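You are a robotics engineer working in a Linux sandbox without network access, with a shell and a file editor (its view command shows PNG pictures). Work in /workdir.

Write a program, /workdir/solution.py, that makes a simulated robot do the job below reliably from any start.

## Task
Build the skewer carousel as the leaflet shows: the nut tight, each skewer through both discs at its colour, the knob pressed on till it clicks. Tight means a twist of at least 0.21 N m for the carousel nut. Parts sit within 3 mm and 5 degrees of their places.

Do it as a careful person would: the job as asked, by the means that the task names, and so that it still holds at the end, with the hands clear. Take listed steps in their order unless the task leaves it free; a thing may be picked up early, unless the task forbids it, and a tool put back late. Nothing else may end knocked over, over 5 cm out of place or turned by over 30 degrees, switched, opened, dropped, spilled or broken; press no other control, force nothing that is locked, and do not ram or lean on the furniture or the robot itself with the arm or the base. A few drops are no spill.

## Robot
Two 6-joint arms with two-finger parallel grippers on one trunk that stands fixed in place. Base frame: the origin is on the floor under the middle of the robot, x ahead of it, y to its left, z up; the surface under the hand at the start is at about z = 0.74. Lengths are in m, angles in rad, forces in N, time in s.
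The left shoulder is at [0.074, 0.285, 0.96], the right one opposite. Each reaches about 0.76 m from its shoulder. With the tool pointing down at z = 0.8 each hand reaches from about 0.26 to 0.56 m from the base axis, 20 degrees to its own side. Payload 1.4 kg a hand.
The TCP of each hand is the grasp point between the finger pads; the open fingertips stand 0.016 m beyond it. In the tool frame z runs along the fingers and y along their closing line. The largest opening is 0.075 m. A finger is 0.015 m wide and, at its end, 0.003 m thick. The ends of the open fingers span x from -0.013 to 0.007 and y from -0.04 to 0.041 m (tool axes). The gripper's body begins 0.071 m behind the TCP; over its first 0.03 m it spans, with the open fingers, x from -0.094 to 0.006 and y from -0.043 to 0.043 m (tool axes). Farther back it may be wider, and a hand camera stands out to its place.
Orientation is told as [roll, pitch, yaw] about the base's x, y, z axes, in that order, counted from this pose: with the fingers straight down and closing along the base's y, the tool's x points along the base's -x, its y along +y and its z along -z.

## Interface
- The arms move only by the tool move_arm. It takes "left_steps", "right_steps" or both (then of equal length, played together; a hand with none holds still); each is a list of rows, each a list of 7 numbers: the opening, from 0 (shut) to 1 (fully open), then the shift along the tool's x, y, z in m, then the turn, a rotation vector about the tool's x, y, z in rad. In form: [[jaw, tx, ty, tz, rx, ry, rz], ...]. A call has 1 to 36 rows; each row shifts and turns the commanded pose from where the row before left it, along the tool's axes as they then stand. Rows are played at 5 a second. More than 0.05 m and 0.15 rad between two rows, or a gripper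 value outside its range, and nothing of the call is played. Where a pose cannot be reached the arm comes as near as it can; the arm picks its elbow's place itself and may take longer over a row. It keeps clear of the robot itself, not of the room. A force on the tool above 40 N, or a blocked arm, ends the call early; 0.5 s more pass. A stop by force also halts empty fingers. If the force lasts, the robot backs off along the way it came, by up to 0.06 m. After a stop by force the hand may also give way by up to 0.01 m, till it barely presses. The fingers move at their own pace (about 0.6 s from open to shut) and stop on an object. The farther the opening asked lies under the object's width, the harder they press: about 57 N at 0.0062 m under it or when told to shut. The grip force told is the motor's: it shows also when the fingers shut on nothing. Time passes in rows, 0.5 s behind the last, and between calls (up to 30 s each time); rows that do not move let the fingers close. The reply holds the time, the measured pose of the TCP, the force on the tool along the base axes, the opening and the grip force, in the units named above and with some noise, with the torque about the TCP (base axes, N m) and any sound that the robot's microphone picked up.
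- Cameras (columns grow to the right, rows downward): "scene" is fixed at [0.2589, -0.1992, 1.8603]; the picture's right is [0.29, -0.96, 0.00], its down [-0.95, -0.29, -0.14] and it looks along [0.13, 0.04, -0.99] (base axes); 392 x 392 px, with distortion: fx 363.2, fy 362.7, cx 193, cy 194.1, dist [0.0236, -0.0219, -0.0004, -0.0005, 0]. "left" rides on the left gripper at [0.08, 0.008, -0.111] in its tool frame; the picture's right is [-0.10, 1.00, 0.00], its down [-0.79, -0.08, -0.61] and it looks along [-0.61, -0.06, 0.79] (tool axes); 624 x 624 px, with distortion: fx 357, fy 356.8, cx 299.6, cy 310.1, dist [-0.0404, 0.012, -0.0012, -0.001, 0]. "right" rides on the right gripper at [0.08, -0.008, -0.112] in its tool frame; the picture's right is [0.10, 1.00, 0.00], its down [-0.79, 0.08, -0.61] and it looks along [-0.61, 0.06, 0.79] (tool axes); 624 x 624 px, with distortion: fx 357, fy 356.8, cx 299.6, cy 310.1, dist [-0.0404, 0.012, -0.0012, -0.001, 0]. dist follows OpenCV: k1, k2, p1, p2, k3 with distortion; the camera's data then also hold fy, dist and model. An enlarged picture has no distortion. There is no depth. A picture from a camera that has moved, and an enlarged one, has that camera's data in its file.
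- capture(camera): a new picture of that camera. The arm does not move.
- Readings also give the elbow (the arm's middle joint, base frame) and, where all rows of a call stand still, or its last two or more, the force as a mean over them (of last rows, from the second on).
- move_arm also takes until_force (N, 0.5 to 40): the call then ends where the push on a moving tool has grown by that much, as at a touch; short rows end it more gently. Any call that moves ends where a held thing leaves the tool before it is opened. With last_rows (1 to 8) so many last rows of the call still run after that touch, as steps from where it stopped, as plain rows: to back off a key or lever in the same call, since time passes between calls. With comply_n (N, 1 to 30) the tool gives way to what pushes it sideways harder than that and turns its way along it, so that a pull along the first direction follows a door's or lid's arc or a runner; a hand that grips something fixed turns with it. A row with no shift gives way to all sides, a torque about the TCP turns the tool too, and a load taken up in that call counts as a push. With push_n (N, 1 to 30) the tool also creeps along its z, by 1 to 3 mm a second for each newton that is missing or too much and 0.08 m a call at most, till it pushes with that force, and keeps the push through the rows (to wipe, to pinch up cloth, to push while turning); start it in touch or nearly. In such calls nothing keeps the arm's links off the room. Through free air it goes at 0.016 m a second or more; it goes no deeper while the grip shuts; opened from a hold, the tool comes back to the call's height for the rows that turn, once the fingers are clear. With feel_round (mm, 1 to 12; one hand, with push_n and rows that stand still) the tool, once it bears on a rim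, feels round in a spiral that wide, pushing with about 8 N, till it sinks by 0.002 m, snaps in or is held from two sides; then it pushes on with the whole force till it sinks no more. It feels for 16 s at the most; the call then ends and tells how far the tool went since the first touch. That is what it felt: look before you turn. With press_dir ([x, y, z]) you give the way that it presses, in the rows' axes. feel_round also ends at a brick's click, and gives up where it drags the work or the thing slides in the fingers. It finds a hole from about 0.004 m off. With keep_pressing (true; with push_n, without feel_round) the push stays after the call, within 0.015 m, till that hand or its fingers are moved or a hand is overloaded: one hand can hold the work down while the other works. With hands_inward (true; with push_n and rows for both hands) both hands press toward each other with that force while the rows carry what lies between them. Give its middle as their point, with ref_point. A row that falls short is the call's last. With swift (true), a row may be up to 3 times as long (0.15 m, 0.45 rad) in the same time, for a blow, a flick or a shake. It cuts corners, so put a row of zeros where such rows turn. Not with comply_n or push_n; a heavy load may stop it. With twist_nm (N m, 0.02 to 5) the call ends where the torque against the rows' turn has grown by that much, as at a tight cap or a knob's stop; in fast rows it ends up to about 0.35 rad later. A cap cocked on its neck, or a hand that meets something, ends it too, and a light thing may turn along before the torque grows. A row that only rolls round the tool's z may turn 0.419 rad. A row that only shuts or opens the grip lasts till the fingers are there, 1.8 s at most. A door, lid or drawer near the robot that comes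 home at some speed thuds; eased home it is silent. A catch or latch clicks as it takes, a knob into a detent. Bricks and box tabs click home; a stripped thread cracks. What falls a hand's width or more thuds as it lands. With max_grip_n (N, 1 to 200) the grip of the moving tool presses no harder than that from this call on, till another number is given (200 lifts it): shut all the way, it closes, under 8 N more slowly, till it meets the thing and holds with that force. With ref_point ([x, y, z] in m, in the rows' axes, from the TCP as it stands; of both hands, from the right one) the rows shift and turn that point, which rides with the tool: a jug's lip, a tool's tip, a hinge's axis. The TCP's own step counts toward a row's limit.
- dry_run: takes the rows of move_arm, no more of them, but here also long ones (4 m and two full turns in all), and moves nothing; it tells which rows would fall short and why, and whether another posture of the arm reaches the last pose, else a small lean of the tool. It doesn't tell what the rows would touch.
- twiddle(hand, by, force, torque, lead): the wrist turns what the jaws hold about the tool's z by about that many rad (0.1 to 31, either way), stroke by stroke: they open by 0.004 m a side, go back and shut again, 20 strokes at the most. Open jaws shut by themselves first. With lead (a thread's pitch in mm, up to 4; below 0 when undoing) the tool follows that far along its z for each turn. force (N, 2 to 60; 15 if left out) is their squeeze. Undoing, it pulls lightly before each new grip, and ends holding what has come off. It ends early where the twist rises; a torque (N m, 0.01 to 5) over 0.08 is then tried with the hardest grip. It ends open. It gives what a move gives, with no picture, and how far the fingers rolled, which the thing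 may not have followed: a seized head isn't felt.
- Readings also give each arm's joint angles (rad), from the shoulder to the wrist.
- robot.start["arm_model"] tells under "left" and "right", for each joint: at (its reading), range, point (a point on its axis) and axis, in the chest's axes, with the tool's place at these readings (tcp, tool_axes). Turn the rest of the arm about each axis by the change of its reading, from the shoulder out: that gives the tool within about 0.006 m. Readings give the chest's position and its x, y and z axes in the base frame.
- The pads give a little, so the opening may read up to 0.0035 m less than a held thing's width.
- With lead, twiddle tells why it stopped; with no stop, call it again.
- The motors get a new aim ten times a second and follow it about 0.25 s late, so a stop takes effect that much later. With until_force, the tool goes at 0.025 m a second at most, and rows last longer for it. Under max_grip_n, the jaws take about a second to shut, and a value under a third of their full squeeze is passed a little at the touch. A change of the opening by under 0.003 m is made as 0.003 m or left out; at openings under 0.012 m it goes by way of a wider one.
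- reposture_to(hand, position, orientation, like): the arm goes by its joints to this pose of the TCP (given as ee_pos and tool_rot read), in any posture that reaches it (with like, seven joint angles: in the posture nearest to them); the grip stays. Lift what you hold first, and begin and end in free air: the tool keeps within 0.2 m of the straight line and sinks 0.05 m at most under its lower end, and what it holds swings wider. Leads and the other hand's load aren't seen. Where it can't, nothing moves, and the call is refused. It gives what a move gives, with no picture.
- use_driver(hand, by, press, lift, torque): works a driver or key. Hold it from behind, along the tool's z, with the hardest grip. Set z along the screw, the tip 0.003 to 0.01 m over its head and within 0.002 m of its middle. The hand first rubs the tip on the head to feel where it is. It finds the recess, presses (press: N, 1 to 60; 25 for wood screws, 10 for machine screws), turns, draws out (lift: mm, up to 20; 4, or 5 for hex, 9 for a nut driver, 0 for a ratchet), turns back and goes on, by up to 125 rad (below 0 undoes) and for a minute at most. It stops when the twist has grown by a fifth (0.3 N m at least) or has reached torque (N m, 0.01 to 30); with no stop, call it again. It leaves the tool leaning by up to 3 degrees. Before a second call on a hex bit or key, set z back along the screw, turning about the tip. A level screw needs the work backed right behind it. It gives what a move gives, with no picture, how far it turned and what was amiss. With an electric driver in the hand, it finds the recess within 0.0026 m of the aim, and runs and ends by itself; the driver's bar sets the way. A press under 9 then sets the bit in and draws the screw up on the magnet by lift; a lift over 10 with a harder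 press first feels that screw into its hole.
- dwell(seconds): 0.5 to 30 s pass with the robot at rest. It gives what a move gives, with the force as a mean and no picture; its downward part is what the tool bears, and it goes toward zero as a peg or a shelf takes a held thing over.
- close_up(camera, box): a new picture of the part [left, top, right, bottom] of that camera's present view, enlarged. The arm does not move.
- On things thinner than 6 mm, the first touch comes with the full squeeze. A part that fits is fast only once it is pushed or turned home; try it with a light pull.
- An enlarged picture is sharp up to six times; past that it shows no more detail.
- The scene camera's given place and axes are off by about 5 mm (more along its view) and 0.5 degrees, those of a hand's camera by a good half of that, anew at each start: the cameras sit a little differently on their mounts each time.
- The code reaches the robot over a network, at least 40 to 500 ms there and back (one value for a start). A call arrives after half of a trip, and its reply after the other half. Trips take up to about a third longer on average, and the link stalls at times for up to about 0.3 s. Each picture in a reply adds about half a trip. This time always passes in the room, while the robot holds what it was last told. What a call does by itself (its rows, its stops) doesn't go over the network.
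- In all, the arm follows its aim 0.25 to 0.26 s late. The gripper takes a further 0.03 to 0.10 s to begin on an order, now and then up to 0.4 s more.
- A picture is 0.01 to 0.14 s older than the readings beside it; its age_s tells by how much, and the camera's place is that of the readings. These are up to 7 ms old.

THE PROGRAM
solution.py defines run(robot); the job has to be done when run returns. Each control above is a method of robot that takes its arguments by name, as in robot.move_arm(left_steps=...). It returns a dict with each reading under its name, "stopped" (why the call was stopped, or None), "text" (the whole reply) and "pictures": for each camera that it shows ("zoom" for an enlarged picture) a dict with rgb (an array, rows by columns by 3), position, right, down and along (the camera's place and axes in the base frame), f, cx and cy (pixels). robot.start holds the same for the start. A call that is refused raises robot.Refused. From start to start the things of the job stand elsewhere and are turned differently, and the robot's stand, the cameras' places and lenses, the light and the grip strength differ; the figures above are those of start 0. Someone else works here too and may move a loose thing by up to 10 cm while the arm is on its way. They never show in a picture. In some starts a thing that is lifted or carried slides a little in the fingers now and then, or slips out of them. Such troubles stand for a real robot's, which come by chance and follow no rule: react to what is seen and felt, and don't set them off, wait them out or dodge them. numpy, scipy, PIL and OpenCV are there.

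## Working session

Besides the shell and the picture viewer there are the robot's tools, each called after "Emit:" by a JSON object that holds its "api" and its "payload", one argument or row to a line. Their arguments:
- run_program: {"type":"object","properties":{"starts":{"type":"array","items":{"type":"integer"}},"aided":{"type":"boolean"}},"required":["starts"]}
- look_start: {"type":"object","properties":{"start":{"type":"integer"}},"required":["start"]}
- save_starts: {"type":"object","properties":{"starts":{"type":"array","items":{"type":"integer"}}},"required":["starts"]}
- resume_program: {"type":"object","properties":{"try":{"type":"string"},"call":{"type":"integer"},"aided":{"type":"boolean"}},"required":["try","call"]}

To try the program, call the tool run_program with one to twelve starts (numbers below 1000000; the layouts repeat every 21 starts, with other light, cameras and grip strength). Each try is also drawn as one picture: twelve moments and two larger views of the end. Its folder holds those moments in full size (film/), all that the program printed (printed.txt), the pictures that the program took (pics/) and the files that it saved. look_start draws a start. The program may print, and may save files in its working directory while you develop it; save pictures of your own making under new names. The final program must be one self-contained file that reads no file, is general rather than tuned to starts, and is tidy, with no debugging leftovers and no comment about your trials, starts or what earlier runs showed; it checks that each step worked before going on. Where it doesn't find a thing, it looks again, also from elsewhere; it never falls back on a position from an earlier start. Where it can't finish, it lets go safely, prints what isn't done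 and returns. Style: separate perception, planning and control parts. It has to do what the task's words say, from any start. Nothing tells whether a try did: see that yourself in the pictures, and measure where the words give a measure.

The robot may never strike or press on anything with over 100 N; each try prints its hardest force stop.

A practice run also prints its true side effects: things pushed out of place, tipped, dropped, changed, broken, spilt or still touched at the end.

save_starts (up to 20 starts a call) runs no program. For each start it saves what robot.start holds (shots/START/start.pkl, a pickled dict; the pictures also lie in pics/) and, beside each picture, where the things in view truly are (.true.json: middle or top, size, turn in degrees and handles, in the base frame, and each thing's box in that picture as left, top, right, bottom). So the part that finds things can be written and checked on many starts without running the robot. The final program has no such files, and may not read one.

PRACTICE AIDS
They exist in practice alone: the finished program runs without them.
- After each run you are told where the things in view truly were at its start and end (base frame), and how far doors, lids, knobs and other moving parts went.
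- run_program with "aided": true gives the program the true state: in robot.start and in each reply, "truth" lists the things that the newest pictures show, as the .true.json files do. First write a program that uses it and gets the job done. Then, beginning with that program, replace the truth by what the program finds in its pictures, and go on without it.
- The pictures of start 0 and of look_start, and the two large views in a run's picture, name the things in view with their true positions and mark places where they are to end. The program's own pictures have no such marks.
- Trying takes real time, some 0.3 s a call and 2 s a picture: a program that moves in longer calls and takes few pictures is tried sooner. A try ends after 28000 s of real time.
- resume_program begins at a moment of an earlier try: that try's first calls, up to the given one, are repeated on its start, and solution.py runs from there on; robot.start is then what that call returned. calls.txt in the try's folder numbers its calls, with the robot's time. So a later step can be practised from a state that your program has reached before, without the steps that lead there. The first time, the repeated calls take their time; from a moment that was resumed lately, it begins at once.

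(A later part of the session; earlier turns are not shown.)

Emit:
{"api": "run_program", "payload": {
  "starts": [15]
}}

```text
start 15: the program ran to its end; ended at 2 s after 5 calls; force stops 0; side effects: none; picture: runs/003_start15/film.png
truly, at the start (base frame, m): carousel foot middle [0.423, 0.035, 0.835], turned -178.0 degrees; drip pan middle [0.41, -0.198, 0.758], turned 166.0 degrees; short spacer middle [0.451, 0.41, 0.756], turned -6.0 degrees; silver skewer disc middle [0.569, 0.256, 0.758], turned -107.0 degrees; long spacer middle [0.531, 0.442, 0.778], turned 125.0 degrees; black skewer disc middle [0.382, 0.259, 0.758], turned -89.0 degrees; brass collar middle [0.302, 0.444, 0.753], turned 167.0 degrees; red skewer middle [0.34, -0.329, 0.809], turned -90.0 degrees; green skewer middle [0.412, -0.329, 0.809], turned -90.0 degrees; red skewer middle [0.376, -0.329, 0.809], turned -90.0 degrees; green skewer middle [0.52, -0.329, 0.809], turned -90.0 degrees; red skewer middle [0.448, -0.329, 0.809], turned -90.0 degrees; green skewer middle [0.556, -0.329, 0.809], turned -90.0 degrees; red skewer middle [0.484, -0.329, 0.809], turned -90.0 degrees; green skewer middle [0.592, -0.329, 0.809], turned -90.0 degrees; carousel nut middle [0.558, -0.114, 0.755], turned -131.0 degrees
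truly, at the end (base frame, m): carousel foot middle [0.423, 0.035, 0.835], turned -178.0 degrees; drip pan middle [0.41, -0.198, 0.758], turned 166.0 degrees; short spacer middle [0.451, 0.41, 0.756], turned -6.0 degrees; silver skewer disc middle [0.569, 0.256, 0.758], turned -107.0 degrees; long spacer middle [0.531, 0.442, 0.778], turned 125.0 degrees; black skewer disc middle [0.382, 0.259, 0.758], turned -89.0 degrees; brass collar middle [0.302, 0.444, 0.753], turned 167.0 degrees; red skewer middle [0.34, -0.329, 0.809], turned -90.0 degrees; green skewer middle [0.412, -0.329, 0.809], turned -90.0 degrees; red skewer middle [0.376, -0.329, 0.809], turned -90.0 degrees; green skewer middle [0.52, -0.329, 0.809], turned -90.0 degrees; red skewer middle [0.448, -0.329, 0.809], turned -90.0 degrees; green skewer middle [0.556, -0.329, 0.809], turned -90.0 degrees; red skewer middle [0.484, -0.329, 0.809], turned -90.0 degrees; green skewer middle [0.592, -0.329, 0.809], turned -90.0 degrees; carousel nut middle [0.558, -0.114, 0.755], turned -131.0 degrees
2.45 times; it has an f, cx and cy of its own
{'position': array([ 0.0568, -0.0075,  2.2028]), 'right': array([ 0.0838, -0.9965,  0.    ]), 'down': array([-0.956 , -0.0804, -0.2823]), 'along': array([ 0.2813,  0.0237, -0.9593]), 'f': 1210.7, 'cx': 203.1, 'cy': 444.8, 'age_s': 0.121} (392, 392, 3)
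['Refused', '_answer', '_n', 'start']
```

```bash
cd /workdir; ls -R runs/003_start15; cat runs/003_start15/printed.txt runs/003_start15/calls.txt; python3 - <<'E'
import cv2,glob,numpy as np
f=sorted(glob.glob('runs/003_start15/pics/*zoom*.png'))
print(f)
ims=[cv2.resize(cv2.imread(x),(784,784),interpolation=cv2.INTER_CUBIC) for x in f]
cv2.imwrite('pics/leaf.png',np.vstack([np.hstack(ims[1:3]),np.hstack(ims[3:5])]))
E
```

```text
runs/003_start15:
calls.txt
film
film.png
pics
printed.txt
solution.py

runs/003_start15/film:
00_0s.png
01_0s.png
02_0s.png
03_0s.png
04_0s.png
05_0s.png
06_2s.png
07_2s.png
08_2s.png
09_2s.png
10_2s.png
11_2s.png

runs/003_start15/pics:
000_left.json
000_left.png
000_right.json
000_right.png
000_scene.json
000_scene.png
001_zoom.json
001_zoom.png
002_zoom.json
002_zoom.png
003_zoom.json
003_zoom.png
004_zoom.json
004_zoom.png
005_zoom.json
005_zoom.png
2.45 times; it has an f, cx and cy of its own
{'position': array([ 0.0568, -0.0075,  2.2028]), 'right': array([ 0.0838, -0.9965,  0.    ]), 'down': array([-0.956 , -0.0804, -0.2823]), 'along': array([ 0.2813,  0.0237, -0.9593]), 'f': 1210.7, 'cx': 203.1, 'cy': 444.8, 'age_s': 0.121} (392, 392, 3)
['Refused', '_answer', '_n', 'start']
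1 0.1 s close_up
2 0.5 s close_up
3 0.9 s close_up
4 1.3 s close_up
5 1.6 s close_up
['runs/003_start15/pics/001_zoom.png', 'runs/003_start15/pics/002_zoom.png', 'runs/003_start15/pics/003_zoom.png', 'runs/003_start15/pics/004_zoom.png', 'runs/003_start15/pics/005_zoom.png']
```

View /workdir/pics/leaf.png

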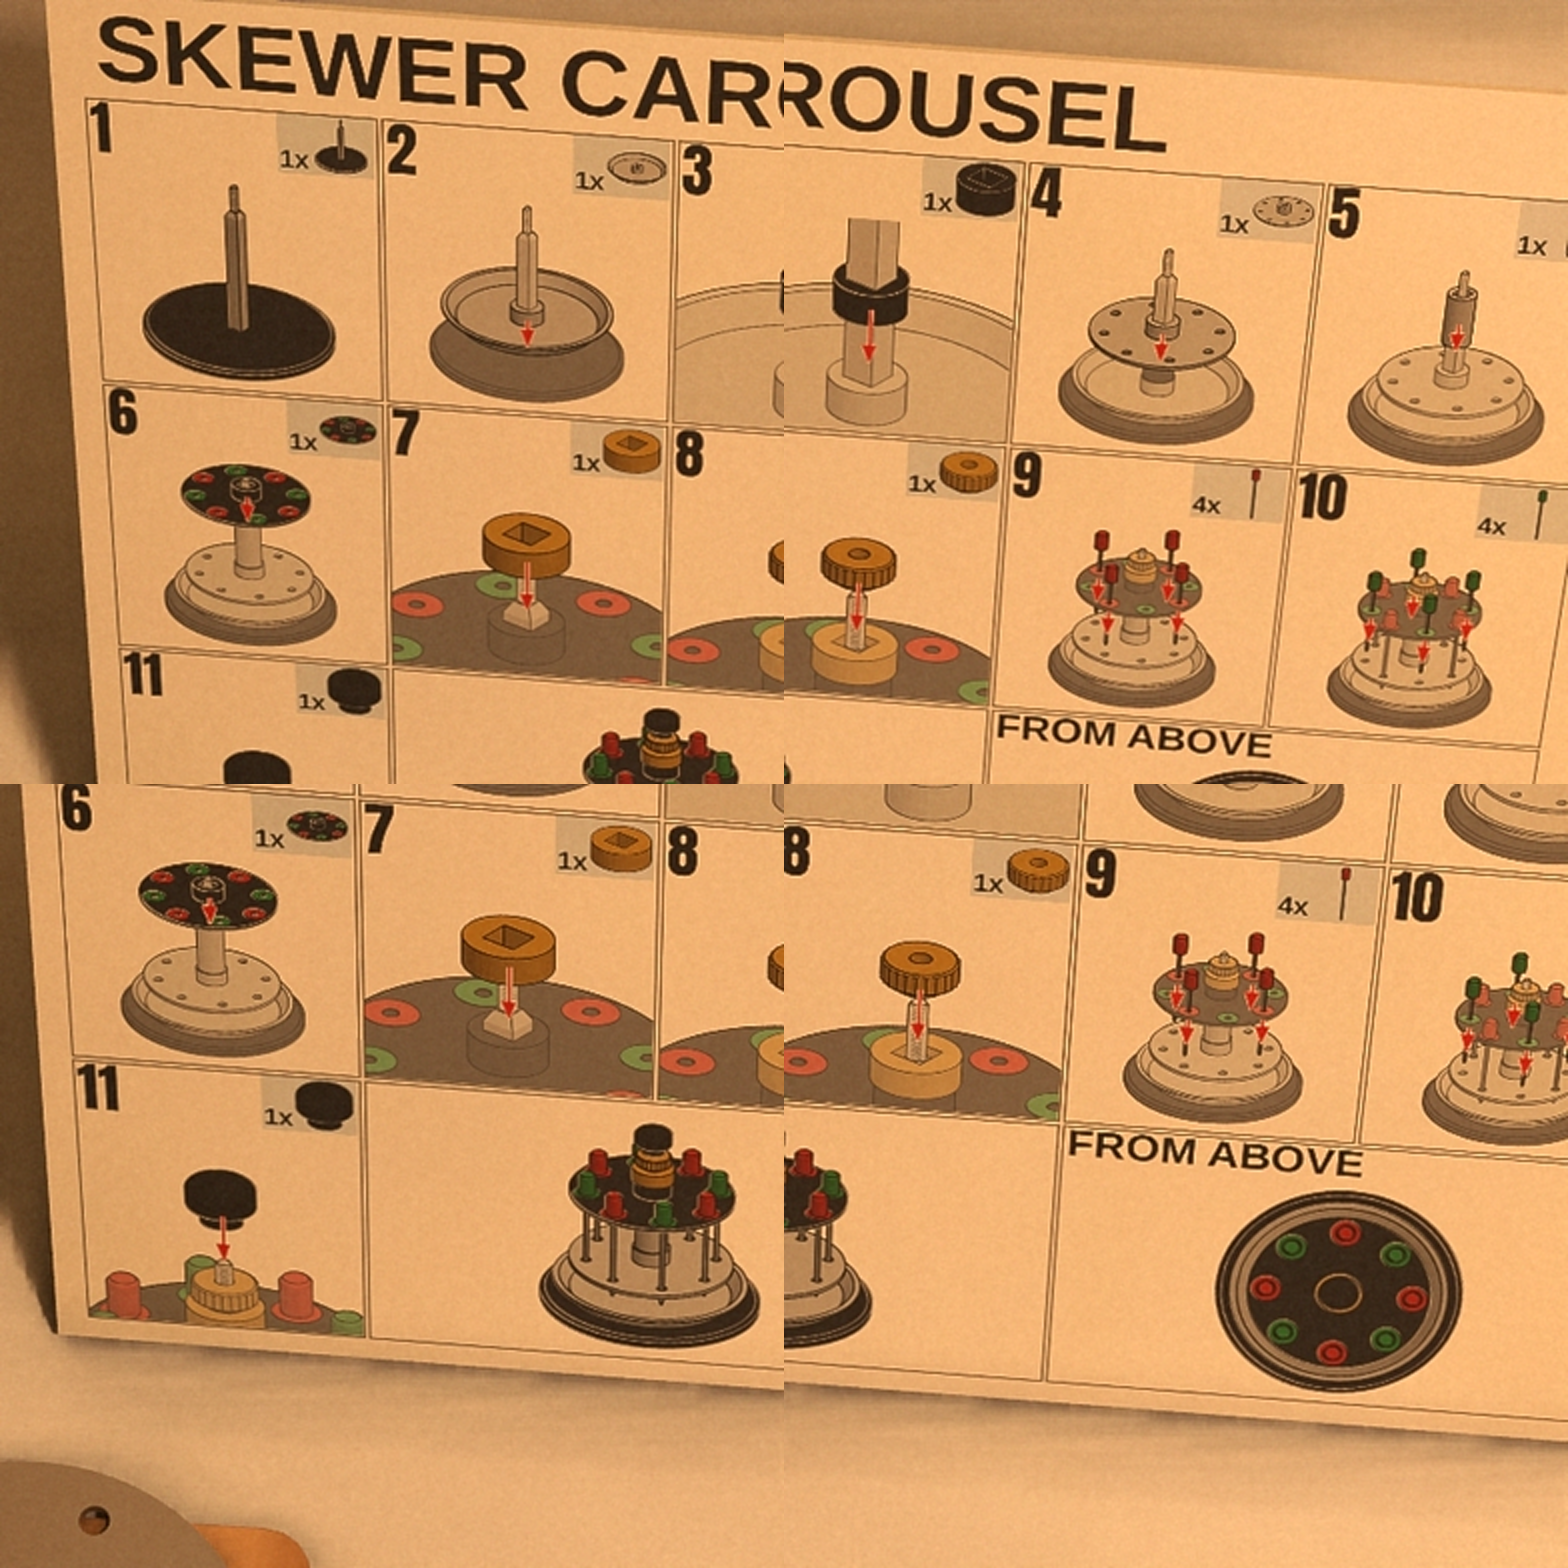

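View /workdir/runs/003_start15/film.png

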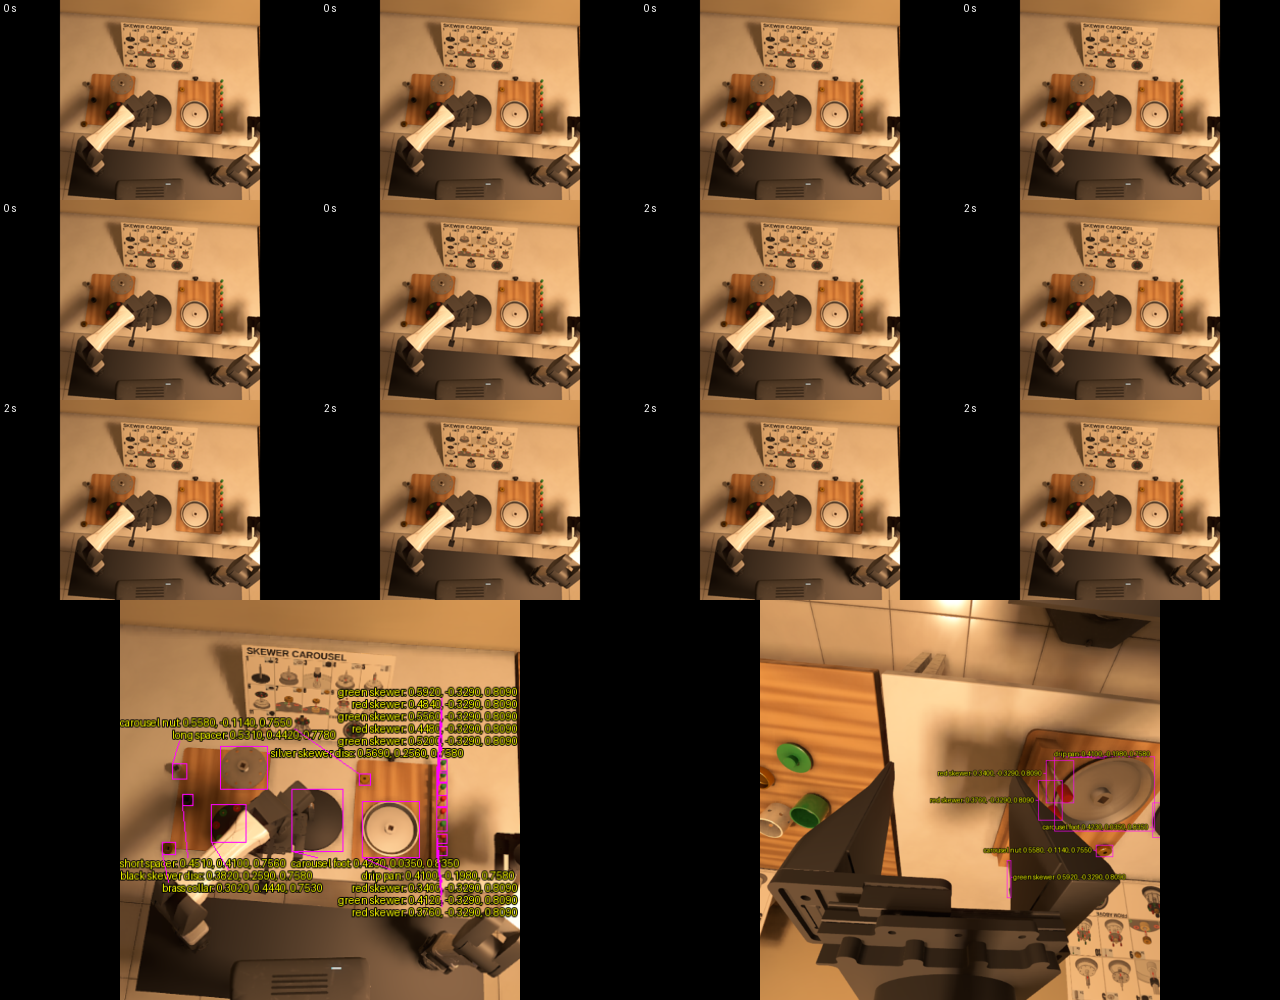

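```bash
cd /workdir; cat > solution.py <<'E'
import numpy as np, cv2, time, os
def show(r):
    print(r['text']); print('keys',[k for k in r.keys()], 'pics',list(r['pictures'].keys()) if 'pictures' in r else None); print('-----')
def run(robot):
    print(os.getcwd(), os.listdir('.'))
    print(robot.start.keys())
    print(robot.start.get('truth'))
    t=time.time()
    r=robot.move_arm(left_steps=[[1,0,0,0,0,0,0]]*3); show(r); print(time.time()-t); t=time.time()
    r=robot.move_arm(left_steps=[[1,0,0.02,0,0,0,0]]*10); show(r); print(time.time()-t); t=time.time()
    r=robot.move_arm(left_steps=[[1,0,0,0,0,0,0]]*1); show(r); print(time.time()-t); t=time.time()
    r=robot.move_arm(left_steps=[[1,0,0,0,0,0,0]]*1); show(r); print(time.time()-t); t=time.time()
    r=robot.capture(camera='left'); show(r); print(time.time()-t); t=time.time()
    r=robot.dry_run(left_steps=[[1,-0.5,0,0,0,0,0]]*1); show(r); print(time.time()-t); t=time.time()
    r=robot.dwell(seconds=5); show(r); print(time.time()-t); t=time.time()
    r=robot.close_up(camera='left',box=[200,200,304,304]); show(r); print(time.time()-t); t=time.time()
    print({k:v for k,v in r['pictures']['zoom'].items() if k!='rgb'}, r['pictures']['zoom']['rgb'].shape)
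    r=robot.close_up(camera='left',box=[200,200,400,300]); show(r); print(time.time()-t); t=time.time()
    print({k:v for k,v in r['pictures']['zoom'].items() if k!='rgb'}, r['pictures']['zoom']['rgb'].shape)
    r=robot.close_up(camera='left',box=[0,0,624,624]); show(r); print(time.time()-t); t=time.time()
    print({k:v for k,v in r['pictures']['zoom'].items() if k!='rgb'}, r['pictures']['zoom']['rgb'].shape)
E
```

```text
(no output)
```

Emit:
{"api": "run_program", "payload": {
  "starts": [15],
  "aided": true
}}

```text
start 15: the program ran to its end; ended at 14 s after 10 calls; force stops 0; side effects: none; picture: runs/004_start15/film.png
truly, at the start (base frame, m): carousel foot middle [0.423, 0.035, 0.835], turned -178.0 degrees; drip pan middle [0.41, -0.198, 0.758], turned 166.0 degrees; short spacer middle [0.451, 0.41, 0.756], turned -6.0 degrees; silver skewer disc middle [0.569, 0.256, 0.758], turned -107.0 degrees; long spacer middle [0.531, 0.442, 0.778], turned 125.0 degrees; black skewer disc middle [0.382, 0.259, 0.758], turned -89.0 degrees; brass collar middle [0.302, 0.444, 0.753], turned 167.0 degrees; red skewer middle [0.34, -0.329, 0.809], turned -90.0 degrees; green skewer middle [0.412, -0.329, 0.809], turned -90.0 degrees; red skewer middle [0.376, -0.329, 0.809], turned -90.0 degrees; green skewer middle [0.52, -0.329, 0.809], turned -90.0 degrees; red skewer middle [0.448, -0.329, 0.809], turned -90.0 degrees; green skewer middle [0.556, -0.329, 0.809], turned -90.0 degrees; red skewer middle [0.484, -0.329, 0.809], turned -90.0 degrees; green skewer middle [0.592, -0.329, 0.809], turned -90.0 degrees; carousel nut middle [0.558, -0.114, 0.755], turned -131.0 degrees
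truly, at the end (base frame, m): carousel foot middle [0.423, 0.035, 0.835], turned -178.0 degrees; drip pan middle [0.41, -0.198, 0.758], turned 166.0 degrees; silver skewer disc middle [0.569, 0.256, 0.758], turned -107.0 degrees; black skewer disc middle [0.382, 0.259, 0.758], turned -89.0 degrees; brass collar middle [0.302, 0.444, 0.753], turned 167.0 degrees; red skewer middle [0.34, -0.329, 0.809], turned -90.0 degrees; green skewer middle [0.412, -0.329, 0.809], turned -90.0 degrees; red skewer middle [0.376, -0.329, 0.809], turned -90.0 degrees; green skewer middle [0.52, -0.329, 0.809], turned -90.0 degrees; red skewer middle [0.448, -0.329, 0.809], turned -90.0 degrees; green skewer middle [0.556, -0.329, 0.809], turned -90.0 degrees; red skewer middle [0.484, -0.329, 0.809], turned -90.0 degrees; green skewer middle [0.592, -0.329, 0.809], turned -90.0 degrees; carousel nut middle [0.558, -0.114, 0.755], turned -131.0 degrees; lifting knob middle [0.636, -0.193, 0.754], turned 83.0 degrees; wheel board middle [0.464, 0.31, 0.744], turned -89.0 degrees
ee_pos: [0.257, 0.2968, 1.0257]
left_tool_rot: [0.0, 0.0, 0.0]
left_ft_force: [0.9, -0.6, 0.1]
left_mean force: [1.35, -0.13, 0.64]
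left_ft_torque: [0.04, -0.04, 0.0]
left_finger_gap: 0.0749
left_grasp_force: 0.1
left_joint angles: [0.012, -0.105, 0.0, 1.742, 1.504, 1.571, 0.012]
left_elbow: [0.053, 0.2998, 1.2231]
right_ee_pos: [0.2604, -0.4621, 0.9841]
right_tool_rot: [-0.007, 0.002, -0.005]
right_ft_force: [0.5, 0.1, 0.5]
right_mean force: [-0.01, 0.02, -0.02]
right_ft_torque: [-0.02, -0.01, -0.01]
right_finger_gap: 0.0749
right_grasp_force: 0.0
right_joint angles: [-0.583, 0.079, 0.0, 1.728, 1.333, 1.578, -0.578]
right_elbow: [0.0939, -0.322, 1.223]
chest position: [0.0002, 0.0001, 0.9598]
chest axes: [[1.0, 0.0, 0.0], [0.0, 1.0, 0.0], [0.0, 0.0, 1.0]]
keys ['stopped', 'text', 'clock', 'left_ee_pos', 'left_tool_rot', 'left_ft_force', 'left_mean force', 'left_ft_torque', 'left_finger_gap', 'left_grasp_force', 'left_joint angles', 'left_elbow', 'right_ee_pos', 'right_tool_rot', 'right_ft_force', 'right_mean force', 'right_ft_torque', 'right_finger_gap', 'right_grasp_force', 'right_joint angles', 'right_elbow', 'chest position', 'chest axes', 'truth', 'pictures'] pics []
-----
1.58152174949646
5.96 times; it has an f, cx and cy of its own
keys ['stopped', 'text', '5.96 times; it has an f, cx and cy of its own', 'truth', 'pictures'] pics ['zoom']
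-----
0.9601242542266846
{'position': array([0.1768, 0.3048, 1.1365]), 'right': array([ 0.0992,  0.9951, -0.001 ]), 'down': array([ 0.7859, -0.0777,  0.6134]), 'along': array([ 0.6103, -0.0617, -0.7897]), 'f': 2129.4, 'cx': 596.8, 'cy': 660.0, 'age_s': 0.111} (624, 624, 3)
3.10 times; it has an f, cx and cy of its own
keys ['stopped', 'text', '3.10 times; it has an f, cx and cy of its own', 'truth', 'pictures'] pics ['zoom']
-----
0.7267918586730957
{'position': array([0.1768, 0.3048, 1.1365]), 'right': array([ 0.0992,  0.9951, -0.001 ]), 'down': array([ 0.7859, -0.0777,  0.6134]), 'along': array([ 0.6103, -0.0617, -0.7897]), 'f': 1107.2, 'cx': 310.1, 'cy': 499.4, 'age_s': 0.112} (624, 624, 3)
0.96 times; it has an f, cx and cy of its own
keys ['stopped', 'text', '0.96 times; it has an f, cx and cy of its own', 'truth', 'pictures'] pics ['zoom']
-----
0.6619322299957275
{'position': array([0.1768, 0.3048, 1.1365]), 'right': array([ 0.0992,  0.9951, -0.001 ]), 'down': array([ 0.7859, -0.0777,  0.6134]), 'along': array([ 0.6103, -0.0617, -0.7898]), 'f': 344.0, 'cx': 298.4, 'cy': 308.6, 'age_s': 0.126} (624, 624, 3)
```

```bash
cd /workdir; d=$(ls -d runs/* | tail -1); cat $d/printed.txt | cut -c1-1500; cat $d/calls.txt; ls $d/pics
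```

```text
/workdir/runs/004_start15 ['.link', 'solution.py', 'printed.txt', 'pics']
dict_keys(['stopped', 'text', 'clock', 'left_ee_pos', 'left_tool_rot', 'left_ft_force', 'left_ft_torque', 'left_finger_gap', 'left_grasp_force', 'left_joint angles', 'left_elbow', 'right_ee_pos', 'right_tool_rot', 'right_ft_force', 'right_ft_torque', 'right_finger_gap', 'right_grasp_force', 'right_joint angles', 'right_elbow', 'chest position', 'chest axes', 'truth', 'pictures', 'arm_model'])
[{'name': 'carousel foot', 'centre': [0.423, 0.035, 0.835], 'size': [0.188, 0.188, 0.19], 'yaw': -178.0, 'tilt': 0, 'foot_top_z': [0.74, 0.93]}, {'name': 'drip pan', 'centre': [0.41, -0.198, 0.758], 'size': [0.166, 0.166, 0.02], 'yaw': 166.0, 'tilt': 0, 'foot_top_z': [0.748, 0.768]}, {'name': 'short spacer', 'centre': [0.451, 0.41, 0.756], 'size': [0.03, 0.03, 0.016], 'yaw': -6.0, 'tilt': 0, 'foot_top_z': [0.748, 0.764]}, {'name': 'silver skewer disc', 'centre': [0.569, 0.256, 0.758], 'size': [0.14, 0.14, 0.02], 'yaw': -107.0, 'tilt': 0, 'foot_top_z': [0.748, 0.768]}, {'name': 'long spacer', 'centre': [0.531, 0.442, 0.778], 'size': [0.028, 0.028, 0.06], 'yaw': 125.0, 'tilt': 0, 'foot_top_z': [0.748, 0.808]}, {'name': 'black skewer disc', 'centre': [0.382, 0.259, 0.758], 'size': [0.14, 0.14, 0.02], 'yaw': -89.0, 'tilt': 0, 'foot_top_z': [0.748, 0.768]}, {'name': 'brass collar', 'centre': [0.302, 0.444, 0.753], 'size': [0.036, 0.036, 0.014], 'yaw': 167.0, 'tilt': 21, 'foot_top_z': [0.737, 0.768]}, {'name': 'red skewer', 'centre': [0.34, -0.329, 0.809], 'size': [0.015, 0.015, 0.122], 'yaw': -90.0, 'tilt': 1, 'foot_top_z': [0.748, 0.87]}, {'name': 'green skewer', 'centre': [0.412, -0.329, 0.809], 'size': [0.015, 0.015, 0.122], 'yaw': -90.0, 'tilt': 1, 'foot_top_z': [0.748, 0.87]}, {'name': 'red skewer',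 'centre': [0.376, -0.329, 0.809], 'size': [0.015, 0.015, 0.122], 'yaw': -90.0, 'tilt': 1, 'foot_top_z': [0.748, 0.87]}, {'name': 'green skewer', 'centre': [0.52, -0.329, 0.809], '
clock: 1.3
left_ee_pos: [0.2553, 0.0953, 1.0275]
left_tool_rot: [-0.007, 0.002, -0.005]
left_ft_force: [-0.9, 0.5, -0.9]
left_mean force: [-0.3, -0.27, 0.11]
left_ft_torque: [0.02, -0.02, -0.01]
left_finger_gap: 0.0749
left_grasp_force: 0.0
left_joint angles: [0.705, 0.178, 0.0, 1.442, 1.518, 1.564, 0.7]
left_elbow: [0.1109, 0.2569, 1.2199]
right_ee_pos: [0.2604, -0.4621, 0.9841]
right_tool_rot: [-0.007, 0.002, -0.005]
right_ft_force: [-0.6, 0.9, 0.1]
right_mean force: [0.0, -0.19, -0.05]
right_ft_torque: [0.02, -0.01, -0.03]
right_finger_gap: 0.0749
right_grasp_force: 0.0
right_joint angles: [-0.583, 0.079, 0.0, 1.728, 1.333, 1.578, -0.578]
right_elbow: [0.0939, -0.322, 1.223]
left joints allow a turn about the tool's z of: [2.967, -1.396]
chest position: [0.0002, 0.0001, 0.9598]
chest axes: [[1.0, 0.0, 0.0], [0.0, 1.0, 0.0], [0.0, 0.0, 1.0]]
keys ['stopped', 'text', 'clock', 'left_ee_pos', 'left_tool_rot', 'left_ft_force', 'left_mean force', 'left_ft_torque', 'left_finger_gap', 'left_grasp_force', 'left_joint angles', 'left_elbow', 'right_ee_pos', 'right_tool_rot', 'right_ft_force', 'right_mean force', 'right_ft_torque', 'right_finger_gap', 'right_grasp_force', 'right_joint angles', 'right_elbow', "left joints allow a turn about the tool's z of", 'chest position', 'chest axes', 'truth', 'pictures'] pics []
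-----
0.4666001796722412
clock: 4.0
left_ee_pos: [0.2572, 0.2969, 1.0258]
left_tool_rot: [0.0, 0.0, 0.0]
left_ft_force: [3.0, -0.6, 2.0]
left_ft_torque: [0.02, 0.02, 0.01]
left_finger_gap: 0.0749
left_grasp_force: 0.1
left_joint angles: [0.012, -0.103, 0.0, 1.74, 1.504, 1.571, 0.012]
left_elbow: [0.053, 0.2998, 1.2231]
right_ee_pos: [0.2604, -0.4621, 0.9841]
right_tool_rot: [-0.007, 0.002, -0.005]
right_ft_force: [0.8, 0.2, 0.2]
right_ft_torque: [-0.01, 0.0, 0.01]
right_finger_gap: 0.0749
right_grasp_force: 0.1
right_joint angles: [-0.583, 0.079, 0.0, 1.728, 1.333, 1.578, -0.578]
right_elbow: [0.0939, -0.322, 1.223]
left joints allow a turn about the tool's z of: [1.571, -1.571]
chest position: [0.0002, 0.0001, 0.9598]
chest axes: [[1.0, 0.0, 0.0], [0.0, 1.0, 0.0], [0.0, 0.0, 1.0]]
keys ['stopped', 'text', 'clock', 'left_ee_pos', 'left_tool_rot', 'left_ft_force', 'left_ft_torque', 'left_finger_gap', 'left_grasp_force', 'left_joint angles', 'left_elbow', 'right_ee_pos', 'right_tool_rot', 'right_ft_force', 'right_ft_torque', 'right_finger_gap', 'right_grasp_force', 'right_joint angles', 'right_elbow', "left joints allow a turn about the tool's z of", 'chest position', 'chest axes', 'truth', 'pictures'] pics []
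-----
0.9457178115844727
clock: 5.0
left_ee_pos: [0.2572, 0.2968, 1.0258]
left_tool_rot: [0.0, 0.0, 0.0]
left_ft_force: [1.7, -0.4, 0.8]
left_mean force: [1.79, 0.17, 0.8]
left_ft_torque: [0.02, 0.02, 0.07]
left_finger_gap: 0.0749
left_grasp_force: 0.0
left_joint angles: [0.012, -0.103, 0.0, 1.74, 1.504, 1.571, 0.012]
left_elbow: [0.053, 0.2998, 1.2231]
right_ee_pos: [0.2604, -0.4621, 0.9841]
right_tool_rot: [-0.007, 0.002, -0.005]
right_ft_force: [-0.8, 0.3, 0.0]
right_mean force: [0.01, 0.27, 0.2]
right_ft_torque: [0.0, -0.03, -0.02]
right_finger_gap: 0.0749
right_grasp_force: 0.0
right_joint angles: [-0.583, 0.079, 0.0, 1.728, 1.333, 1.578, -0.578]
right_elbow: [0.0939, -0.322, 1.223]
left joints allow a turn about the tool's z of: [1.571, -1.571]
chest position: [0.0002, 0.0001, 0.9598]
chest axes: [[1.0, 0.0, 0.0], [0.0, 1.0, 0.0], [0.0, 0.0, 1.0]]
keys ['stopped', 'text', 'clock', 'left_ee_pos', 'left_tool_rot', 'left_ft_force', 'left_mean force', 'left_ft_torque', 'left_finger_gap', 'left_grasp_force', 'left_joint angles', 'left_elbow', 'right_ee_pos', 'right_tool_rot', 'right_ft_force', 'right_mean force', 'right_ft_torque', 'right_finger_gap', 'right_grasp_force', 'right_joint angles', 'right_elbow', "left joints allow a turn about the tool's z of", 'chest position', 'chest axes', 'truth', 'pictures'] pics []
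-----
0.2885582447052002
clock: 6.0
left_ee_pos: [0.2572, 0.2968, 1.0258]
left_tool_rot: [0.0, 0.0, 0.0]
left_ft_force: [1.4, -0.7, 1.2]
left_mean force: [1.89, -0.05, 1.02]
left_ft_torque: [0.06, 0.03, 0.02]
left_finger_gap: 0.0749
left_grasp_force: 0.0
left_joint angles: [0.012, -0.105, 0.0, 1.742, 1.504, 1.571, 0.012]
left_elbow: [0.053, 0.2998, 1.2231]
right_ee_pos: [0.2604, -0.4621, 0.9841]
right_tool_rot: [-0.007, 0.002, -0.005]
right_ft_force: [-0.8, -0.3, 0.5]
right_mean force: [-0.2, 0.21, -0.4]
right_ft_torque: [0.02, 0.01, 0.0]
right_finger_gap: 0.0749
right_grasp_force: 0.0
right_joint angles: [-0.583, 0.079, 0.0, 1.728, 1.333, 1.578, -0.578]
right_elbow: [0.0939, -0.322, 1.223]
left joints allow a turn about the tool's z of: [1.571, -1.571]
chest position: [0.0002, 0.0001, 0.9598]
chest axes: [[1.0, 0.0, 0.0], [0.0, 1.0, 0.0], [0.0, 0.0, 1.0]]
keys ['stopped', 'text', 'clock', 'left_ee_pos', 'left_tool_rot', 'left_ft_force', 'left_mean force', 'left_ft_torque', 'left_finger_gap', 'left_grasp_force', 'left_joint angles', 'left_elbow', 'right_ee_pos', 'right_tool_rot', 'right_ft_force', 'right_mean force', 'right_ft_torque', 'right_finger_gap', 'right_grasp_force', 'right_joint angles', 'right_elbow', "left joints allow a turn about the tool's z of", 'chest position', 'chest axes', 'truth', 'pictures'] pics []
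-----
0.5048370361328125
taken
keys ['stopped', 'text', 'taken', 'truth', 'pictures'] pics ['left']
-----
0.9327192306518555
left hand would fall short: row 1 (row 1: joint 4 at its end (1 is at the shoulder); short by 0.399 m and 0.0 rad; no clear posture reaches the last pose from here)
keys ['stopped', 'text', 'left hand would fall short', 'truth', 'pictures'] pics []
-----
0.23015284538269043
clock: 12.4
left_ee_pos: [0.257, 0.2968, 1.0257]
left_tool_rot: [0.0, 0.0, 0.0]
left_ft_force: [0.9, -0.6, 0.1]
left_mean force: [1.35, -0.13, 0.64]
left_ft_torque: [0.04, -0.04, 0.0]
left_finger_gap: 0.0749
left_grasp_force: 0.1
left_joint angles: [0.012, -0.105, 0.0, 1.742, 1.504, 1.571, 0.012]
left_elbow: [0.053, 0.2998, 1.2231]
right_ee_pos: [0.2604, -0.4621, 0.9841]
right_tool_rot: [-0.007, 0.002, -0.005]
right_ft_force: [0.5, 0.1, 0.5]
right_mean force: [-0.01, 0.02, -0.02]
right_ft_torque: [-0.02, -0.01, -0.01]
right_finger_gap: 0.0749
right_grasp_force: 0.0
right_joint angles: [-0.583, 0.079, 0.0, 1.728, 1.333, 1.578, -0.578]
right_elbow: [0.0939, -0.322, 1.223]
chest position: [0.0002, 0.0001, 0.9598]
chest axes: [[1.0, 0.0, 0.0], [0.0, 1.0, 0.0], [0.0, 0.0, 1.0]]
keys ['stopped', 'text', 'clock', 'left_ee_pos', 'left_tool_rot', 'left_ft_force', 'left_mean force', 'left_ft_torque', 'left_finger_gap', 'left_grasp_force', 'left_joint angles', 'left_elbow', 'right_ee_pos', 'right_tool_rot', 'right_ft_force', 'right_mean force', 'right_ft_torque', 'right_finger_gap', 'right_grasp_force', 'right_joint angles', 'right_elbow', 'chest position', 'chest axes', 'truth', 'pictures'] pics []
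-----
1.58152174949646
5.96 times; it has an f, cx and cy of its own
keys ['stopped', 'text', '5.96 times; it has an f, cx and cy of its own', 'truth', 'pictures'] pics ['zoom']
-----
0.9601242542266846
{'position': array([0.1768, 0.3048, 1.1365]), 'right': array([ 0.0992,  0.9951, -0.001 ]), 'down': array([ 0.7859, -0.0777,  0.6134]), 'along': array([ 0.6103, -0.0617, -0.7897]), 'f': 2129.4, 'cx': 596.8, 'cy': 660.0, 'age_s': 0.111} (624, 624, 3)
3.10 times; it has an f, cx and cy of its own
keys ['stopped', 'text', '3.10 times; it has an f, cx and cy of its own', 'truth', 'pictures'] pics ['zoom']
-----
0.7267918586730957
{'position': array([0.1768, 0.3048, 1.1365]), 'right': array([ 0.0992,  0.9951, -0.001 ]), 'down': array([ 0.7859, -0.0777,  0.6134]), 'along': array([ 0.6103, -0.0617, -0.7897]), 'f': 1107.2, 'cx': 310.1, 'cy': 499.4, 'age_s': 0.112} (624, 624, 3)
0.96 times; it has an f, cx and cy of its own
keys ['stopped', 'text', '0.96 times; it has an f, cx and cy of its own', 'truth', 'pictures'] pics ['zoom']
-----
0.6619322299957275
{'position': array([0.1768, 0.3048, 1.1365]), 'right': array([ 0.0992,  0.9951, -0.001 ]), 'down': array([ 0.7859, -0.0777,  0.6134]), 'along': array([ 0.6103, -0.0617, -0.7898]), 'f': 344.0, 'cx': 298.4, 'cy': 308.6, 'age_s': 0.126} (624, 624, 3)
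1 1.3 s move_arm
2 4.0 s move_arm
3 5.0 s move_arm
4 6.0 s move_arm
5 6.2 s capture
6 6.6 s dry_run
7 12.4 s dwell
8 12.6 s close_up
9 13.0 s close_up
10 13.4 s close_up
000_left.json
000_left.png
000_right.json
000_right.png
000_scene.json
000_scene.png
006_left.json
006_left.png
010_zoom.json
010_zoom.png
011_zoom.json
011_zoom.png
012_zoom.json
012_zoom.png
```

```bash
mkdir -p /workdir/dev; cd /workdir/dev; cat > lib.py <<'E'
import numpy as np, cv2, math
from scipy.spatial.transform import Rotation as Rot
DOWN=np.diag([-1.,1.,-1.])
def unit(v):
    v=np.asarray(v,float); return v/np.linalg.norm(v)
def rv(v): return cv2.Rodrigues(np.asarray(v,float))[0]
def logr(R): return Rot.from_matrix(R).as_rotvec()
def rz(a): return rv([0,0,a])
def ry(a): return rv([0,a,0])
def rx(a): return rv([a,0,0])
def pose(R=np.eye(3),p=(0,0,0)):
    T=np.eye(4); T[:3,:3]=R; T[:3,3]=p; return T
def inv(T): return pose(T[:3,:3].T,-T[:3,:3].T@T[:3,3])
def tf(T,p): return np.asarray(p)@T[:3,:3].T+T[:3,3]
def tool_pose(p,yaw=0.,lean=0.,roll=0.):
    return pose(rz(yaw)@ry(-lean)@rx(roll)@DOWN,p)
def read_pose(r,h):
    return pose(Rot.from_euler('xyz',r[h+'_tool_rot']).as_matrix()@DOWN,r[h+'_ee_pos'])
def cam_pose(p):
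    R=np.array([p['right'],p['down'],p['along']],float).T
    u,_,v=np.linalg.svd(R); return pose(u@v,p['position'])
def wrap(a,period=2*np.pi): return (a+period/2)%period-period/2
class Kin:
    def __init__(s,start,h):
        m=start['arm_model'][h]; use=[0,1,3,4,5,6]
        s.use=use
        s.at=np.array(m['at'])[use]; s.range=np.array(m['range'])[use]
        s.pt=np.array(m['point'])[use]+np.array(start['chest position']); s.ax=np.array([unit(m['axis'][i]) for i in use])
        u,_,v=np.linalg.svd(np.array(m['tool_axes']).T)
        s.T=pose(u@v,np.array(m['tcp'])+start['chest position'])
    def chain(s,q):
        T=np.eye(4); P=[];A=[]
        for i in range(6):
            P.append(tf(T,s.pt[i])); A.append(T[:3,:3]@s.ax[i])
            R=rv(s.ax[i]*(q[i]-s.at[i])); T=T@pose(R,s.pt[i]-R@s.pt[i])
        return T@s.T,np.array(P),np.array(A)
    def fk(s,q): return s.chain(q)[0]
    def jac(s,q):
        T,P,A=s.chain(q); return T,np.vstack([np.cross(A,T[:3,3]-P).T,A.T])
    def ik(s,G,q=None):
        q=np.array([0,0.6,1.3,1.0,1.57,0.]) if q is None else np.array(q)
        for it in range(60):
            T,J=s.jac(q); e=np.r_[G[:3,3]-T[:3,3],logr(G[:3,:3]@T[:3,:3].T)]
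            if np.abs(e).max()<1e-5: return q
            dq=np.linalg.solve(J.T@J+1e-5*np.eye(6),J.T@e); q=q+dq*min(1,0.4/np.abs(dq).max())
        return None
    def margin(s,q): return -1 if q is None else min((q-s.range[:,0]).min(),(s.range[:,1]-q).min())
class Arm:
    def __init__(s,robot,h):
        s.robot=robot; s.h=h; s.kin=Kin(robot.start,h); s.last=robot.start
        s.cmd=read_pose(robot.start,h); s.jaw=1.0
        s.mount=inv(s.cmd)@cam_pose(robot.start['pictures'][h])
    @property
    def T(s): return read_pose(s.last,s.h)
    @property
    def q(s): return np.array(s.last[s.h+'_joint angles'])[s.kin.use]
    def rows(s,poses):
        out=[];A=s.cmd
        for B in poses:
            D=inv(A)@B; out.append([float(s.jaw),*map(float,D[:3,3]),*map(float,logr(D[:3,:3]))]); A=B
        return out
    def play(s,poses,**kw):
        for i in range(0,len(poses),36):
            ch=poses[i:i+36]
            s.last=s.robot.move_arm(**{s.h+'_steps':s.rows(ch)},**kw); s.cmd=ch[-1]
            if s.last['stopped']: print('STOPPED',s.last['stopped']); break
        return s.last
    def line(s,G,step=0.03,turn=0.1,still=0,**kw):
        A=s.cmd; w=logr(A[:3,:3].T@G[:3,:3]); d=G[:3,3]-A[:3,3]
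        n=max(1,int(np.ceil(max(np.linalg.norm(d)/step,np.linalg.norm(w)/turn))))
        return s.play([pose(A[:3,:3]@rv(w*k/n),A[:3,3]+d*k/n) for k in range(1,n+1)]+[G]*still,**kw)
    def joint(s,G,still=0):
        q0=s.kin.ik(s.cmd,s.q); q1=s.kin.ik(G,q0)
        if s.kin.margin(q1)<0: q1=s.kin.ik(G)
        assert s.kin.margin(q1)>0,('unreachable',q1)
        n=2
        while True:
            P=[s.kin.fk(q0+(q1-q0)*k/n) for k in range(n+1)]
            if all(np.linalg.norm(a[:3,3]-b[:3,3])<0.035 and np.linalg.norm(logr(a[:3,:3].T@b[:3,:3]))<0.12 for a,b in zip(P,P[1:])): break
            n+=1
        return s.play(P[1:]+[P[-1]]*still)
    def view_pose(s,target,dist,yaw,lean,px=(0.,-0.25)):
        T=tool_pose((0,0,0),yaw,lean); C=T@s.mount
        ray=C[:3,:3]@unit([px[0],px[1],1.])
        T[:3,3]=np.asarray(target)-ray*dist-C[:3,3]; return T
    def zoom(s,X,r):
        C=s.T@s.mount; p=s.robot.start['pictures'][s.h]; x=tf(inv(C),X)
        u,v=p['f']*x[0]/x[2]+p['cx'],p['f']*x[1]/x[2]+p['cy']; k=max(52,p['f']*r/x[2])
        return s.robot.close_up(camera=s.h,box=[int(max(0,u-k)),int(max(0,v-k)),int(min(624,u+k)),int(min(624,v+k))])
def truth(r,name): return [t for t in r['truth'] if t['name']==name]
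E
python3 - <<'E'
import pickle,sys
sys.path.insert(0,'/workdir/dev')
from lib import *
np.set_printoptions(precision=4,suppress=True)
for s in [0,1,2,15]:
  d=pickle.load(open(f'/workdir/shots/{s}/start.pkl','rb'))
  for h in ['left','right']:
    k=Kin(d,h)
    T=k.fk(np.array(d[h+'_joint angles'])[k.use]); D=inv(T)@read_pose(d,h)
    M=inv(read_pose(d,h))@cam_pose(d['pictures'][h])
    p=d['pictures'][h]
    print(h,D[:3,3],logr(D[:3,:3]),'mount',M[:3,3],logr(M[:3,:3]),p['f'],p['fy'],p['cx'],p['cy'],p['dist'])
for h in ['left','right']:
    k=Kin(d,h)
    T,P,A=k.chain([0,0,np.pi/2,np.pi/2,np.pi/2,0]); print(T,P,A)
E
```

```text
left [0.0004 0.     0.0004] [-0.0006  0.0027  0.    ] mount [ 0.0799  0.0078 -0.1101] [-0.4973 -0.5467  1.6029] 357.0 356.8 299.6 310.1 [-0.0404  0.012  -0.0012 -0.001   0.    ]
right [0.0002 0.0004 0.    ] [-0.0009  0.0001 -0.0021] mount [ 0.0806 -0.0076 -0.1112] [-0.5334 -0.4826  1.4159] 357.0 356.8 299.6 310.1 [-0.0404  0.012  -0.0012 -0.001   0.    ]
left [-0.0001  0.     -0.    ] [ 0.0005 -0.     -0.0009] mount [ 0.0801  0.0079 -0.1108] [-0.4954 -0.5475  1.6033] 357.0 356.8 299.6 310.1 [-0.0404  0.012  -0.0012 -0.001   0.    ]
right [-0.0003  0.      0.    ] [-0.0004 -0.001   0.0001] mount [ 0.0808 -0.0083 -0.1111] [-0.5333 -0.484   1.4167] 357.0 356.8 299.6 310.1 [-0.0404  0.012  -0.0012 -0.001   0.    ]
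left [-0.0001  0.0003 -0.0004] [-0.0002 -0.0016  0.0011] mount [ 0.0801  0.0076 -0.1108] [-0.4959 -0.5464  1.6002] 357.0 356.8 299.6 310.1 [-0.0404  0.012  -0.0012 -0.001   0.    ]
right [-0.0003  0.0002 -0.0002] [-0.0009 -0.001  -0.    ] mount [ 0.0796 -0.0074 -0.1111] [-0.533  -0.4837  1.4155] 357.0 356.8 299.6 310.1 [-0.0404  0.012  -0.0012 -0.001   0.    ]
left [ 0.0003  0.0002 -0.0002] [-0.0005  0.0005  0.0001] mount [ 0.0799  0.0078 -0.1105] [-0.4971 -0.5498  1.6015] 357.0 356.8 299.6 310.1 [-0.0404  0.012  -0.0012 -0.001   0.    ]
right [-0.      0.0002 -0.0004] [ 0.0001 -0.0007  0.0002] mount [ 0.0801 -0.0087 -0.1114] [-0.5347 -0.4866  1.4166] 357.0 356.8 299.6 310.1 [-0.0404  0.012  -0.0012 -0.001   0.    ]
[[-1.     -0.0001  0.0001  0.2812]
 [-0.0001  1.      0.0001  0.3   ]
 [-0.0001  0.0001 -1.      1.0436]
 [ 0.      0.      0.      1.    ]] [[0.0602 0.3001 0.9189]
 [0.0802 0.3    0.9598]
 [0.0802 0.3001 1.2238]
 [0.3252 0.3    1.2838]
 [0.3647 0.3002 1.2098]
 [0.3252 0.3001 1.1745]] [[ 0.      0.     -1.    ]
 [-0.      1.      0.    ]
 [-0.      1.     -0.    ]
 [-0.      1.     -0.    ]
 [ 1.      0.      0.0002]
 [-0.0001 -0.0001  1.    ]]
[[-1.     -0.0002 -0.0001  0.2812]
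 [-0.0002  1.     -0.     -0.2999]
 [ 0.0001 -0.     -1.      1.0434]
 [ 0.      0.      0.      1.    ]] [[ 0.0602 -0.2999  0.9189]
 [ 0.0802 -0.2999  0.9598]
 [ 0.0802 -0.2999  1.2238]
 [ 0.3252 -0.2999  1.2838]
 [ 0.3648 -0.2999  1.2098]
 [ 0.3252 -0.3     1.1745]] [[ 0.      0.      1.    ]
 [-0.0001  1.      0.    ]
 [-0.0001  1.     -0.    ]
 [-0.0001  1.     -0.    ]
 [-1.     -0.0001  0.0002]
 [-0.0001 -0.     -1.    ]]
```

```bash
cd /workdir; cat > solution.py <<'E'
import sys; sys.path.insert(0,'/workdir/dev')
from lib import *
def run(robot):
    L=Arm(robot,'left'); R=Arm(robot,'right')
    def visit(a,X,dist,lean,r,px=(0,-0.3),dy=0):
        base=a.kin.pt[0]; yaw=np.arctan2(X[1]-base[1],X[0]-base[0])+dy
        G=a.view_pose(X,dist,yaw,lean,px)
        if a.kin.margin(a.kin.ik(G))<0.02: print('no',X,lean); return
        a.joint(G,1); robot.capture(camera=a.h); a.zoom(X,r)
        print(X,lean,np.round(G[:3,3],3),np.round(a.T[:3,3]-G[:3,3],4),np.round(logr(a.T[:3,:3]@G[:3,:3].T),3))
    visit(L,[0.382,0.259,0.758],0.25,-0.2,0.1)
    visit(L,[0.302,0.444,0.753],0.22,-0.2,0.04)
    visit(L,[0.451,0.41,0.756],0.22,0,0.04)
    visit(L,[0.531,0.442,0.778],0.25,0.3,0.06)
    visit(L,[0.569,0.256,0.758],0.25,0.2,0.1)
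    visit(L,[0.569,0.256,0.758],0.27,0.8,0.1)
    L.joint(tool_pose([0.35,0.33,1.0],0,0.3))
    R.joint(tool_pose([0.3,-0.35,1.0],0,0.0))
    R.joint(tool_pose([0.35,-0.2,1.0],0,0.0))
    visit(R,[0.41,-0.198,0.758],0.28,-0.1,0.11)
    visit(R,[0.558,-0.114,0.755],0.22,0.4,0.04)
    visit(R,[0.636,-0.193,0.754],0.22,0.4,0.04)
    visit(R,[0.636,-0.193,0.754],0.22,0.8,0.04)
    R.joint(tool_pose([0.4,-0.18,1.0],0,0.4))
    visit(R,[0.5,-0.329,0.81],0.33,0.3,0.13,dy=-0.7)
    R.joint(tool_pose([0.35,-0.15,1.0],0.3,0.3))
    visit(R,[0.423,0.035,0.83],0.3,0.5,0.13)
    R.zoom([0.423,0.035,0.905],0.04)
    visit(R,[0.423,0.035,0.905],0.2,0.8,0.04)
E
```

```text
(no output)
```

Emit:
{"api": "run_program", "payload": {
  "starts": [15]
}}

```text
start 15: the program ran to its end; ended at 49 s after 45 calls; force stops 0; side effects: none; picture: runs/005_start15/film.png
truly, at the start (base frame, m): carousel foot middle [0.423, 0.035, 0.835], turned -178.0 degrees; drip pan middle [0.41, -0.198, 0.758], turned 166.0 degrees; short spacer middle [0.451, 0.41, 0.756], turned -6.0 degrees; silver skewer disc middle [0.569, 0.256, 0.758], turned -107.0 degrees; long spacer middle [0.531, 0.442, 0.778], turned 125.0 degrees; black skewer disc middle [0.382, 0.259, 0.758], turned -89.0 degrees; brass collar middle [0.302, 0.444, 0.753], turned 167.0 degrees; red skewer middle [0.34, -0.329, 0.809], turned -90.0 degrees; green skewer middle [0.412, -0.329, 0.809], turned -90.0 degrees; red skewer middle [0.376, -0.329, 0.809], turned -90.0 degrees; green skewer middle [0.52, -0.329, 0.809], turned -90.0 degrees; red skewer middle [0.448, -0.329, 0.809], turned -90.0 degrees; green skewer middle [0.556, -0.329, 0.809], turned -90.0 degrees; red skewer middle [0.484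, -0.329, 0.809], turned -90.0 degrees; green skewer middle [0.592, -0.329, 0.809], turned -90.0 degrees; carousel nut middle [0.558, -0.114, 0.755], turned -131.0 degrees
truly, at the end (base frame, m): carousel foot middle [0.423, 0.035, 0.835], turned -178.0 degrees; drip pan middle [0.41, -0.198, 0.758], turned 166.0 degrees; short spacer middle [0.451, 0.41, 0.756], turned -6.0 degrees; silver skewer disc middle [0.569, 0.256, 0.758], turned -107.0 degrees; long spacer middle [0.531, 0.442, 0.778], turned 125.0 degrees; black skewer disc middle [0.382, 0.259, 0.758], turned -89.0 degrees; brass collar middle [0.302, 0.444, 0.753], turned 167.0 degrees; red skewer middle [0.34, -0.329, 0.809], turned -90.0 degrees; green skewer middle [0.412, -0.329, 0.809], turned -90.0 degrees; red skewer middle [0.376, -0.329, 0.809], turned -90.0 degrees; green skewer middle [0.52, -0.329, 0.809], turned -90.0 degrees; red skewer middle [0.448, -0.329, 0.809], turned -90.0 degrees; green skewer middle [0.556, -0.329, 0.809], turned -90.0 degrees; red skewer middle [0.484, -0.329, 0.809], turned -90.0 degrees; green skewer middle [0.592, -0.329, 0.809], turned -90.0 degrees; carousel nut middle [0.558, -0.114, 0.755], turned -131.0 degrees
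[0.382, 0.259, 0.758] -0.2 [0.397 0.258 0.88 ] [ 0.0003 -0.0001  0.0004] [ 0.003 -0.     0.004]
[0.302, 0.444, 0.753] -0.2 [0.319 0.454 0.846] [-0.001  -0.0018 -0.0008] [ 0.002  0.006 -0.004]
[0.451, 0.41, 0.756] 0 [0.452 0.41  0.851] [-0.0001  0.002   0.0002] [-0.001 -0.005  0.003]
[0.531, 0.442, 0.778] 0.3 [0.487 0.43  0.892] [-0.0004 -0.0008 -0.0017] [-0.003  0.01  -0.002]
[0.569, 0.256, 0.758] 0.2 [0.535 0.26  0.876] [0.0002 0.0004 0.0013] [-0.003 -0.011  0.002]
[0.569, 0.256, 0.758] 0.8 [0.456 0.268 0.844] [-0.0013  0.0016 -0.0001] [-0.001  0.004  0.001]
[0.41, -0.198, 0.758] -0.1 [ 0.405 -0.2    0.909] [-0.0017  0.0006  0.0024] [ 0.002 -0.001 -0.004]
[0.558, -0.114, 0.755] 0.4 [ 0.524 -0.125  0.842] [0.0001 0.0005 0.002 ] [ 0.003 -0.002 -0.001]
[0.636, -0.193, 0.754] 0.4 [ 0.601 -0.198  0.841] [0.0001 0.0003 0.0026] [-0.001 -0.005 -0.003]
[0.636, -0.193, 0.754] 0.8 [ 0.57  -0.204  0.82 ] [-0.001  -0.0004 -0.0023] [-0.002  0.004 -0.002]
[0.5, -0.329, 0.81] 0.3 [ 0.43  -0.265  0.986] [ 0.0001 -0.0009  0.0006] [ 0.001 -0.005  0.008]
[0.423, 0.035, 0.83] 0.5 [ 0.347 -0.037  0.964] [-0.0016 -0.0013  0.0023] [-0.003 -0.002 -0.009]
[0.423, 0.035, 0.905] 0.8 [0.386 0.004 0.963] [ 0.0002 -0.0009  0.0002] [ 0.001  0.005 -0.004]
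```

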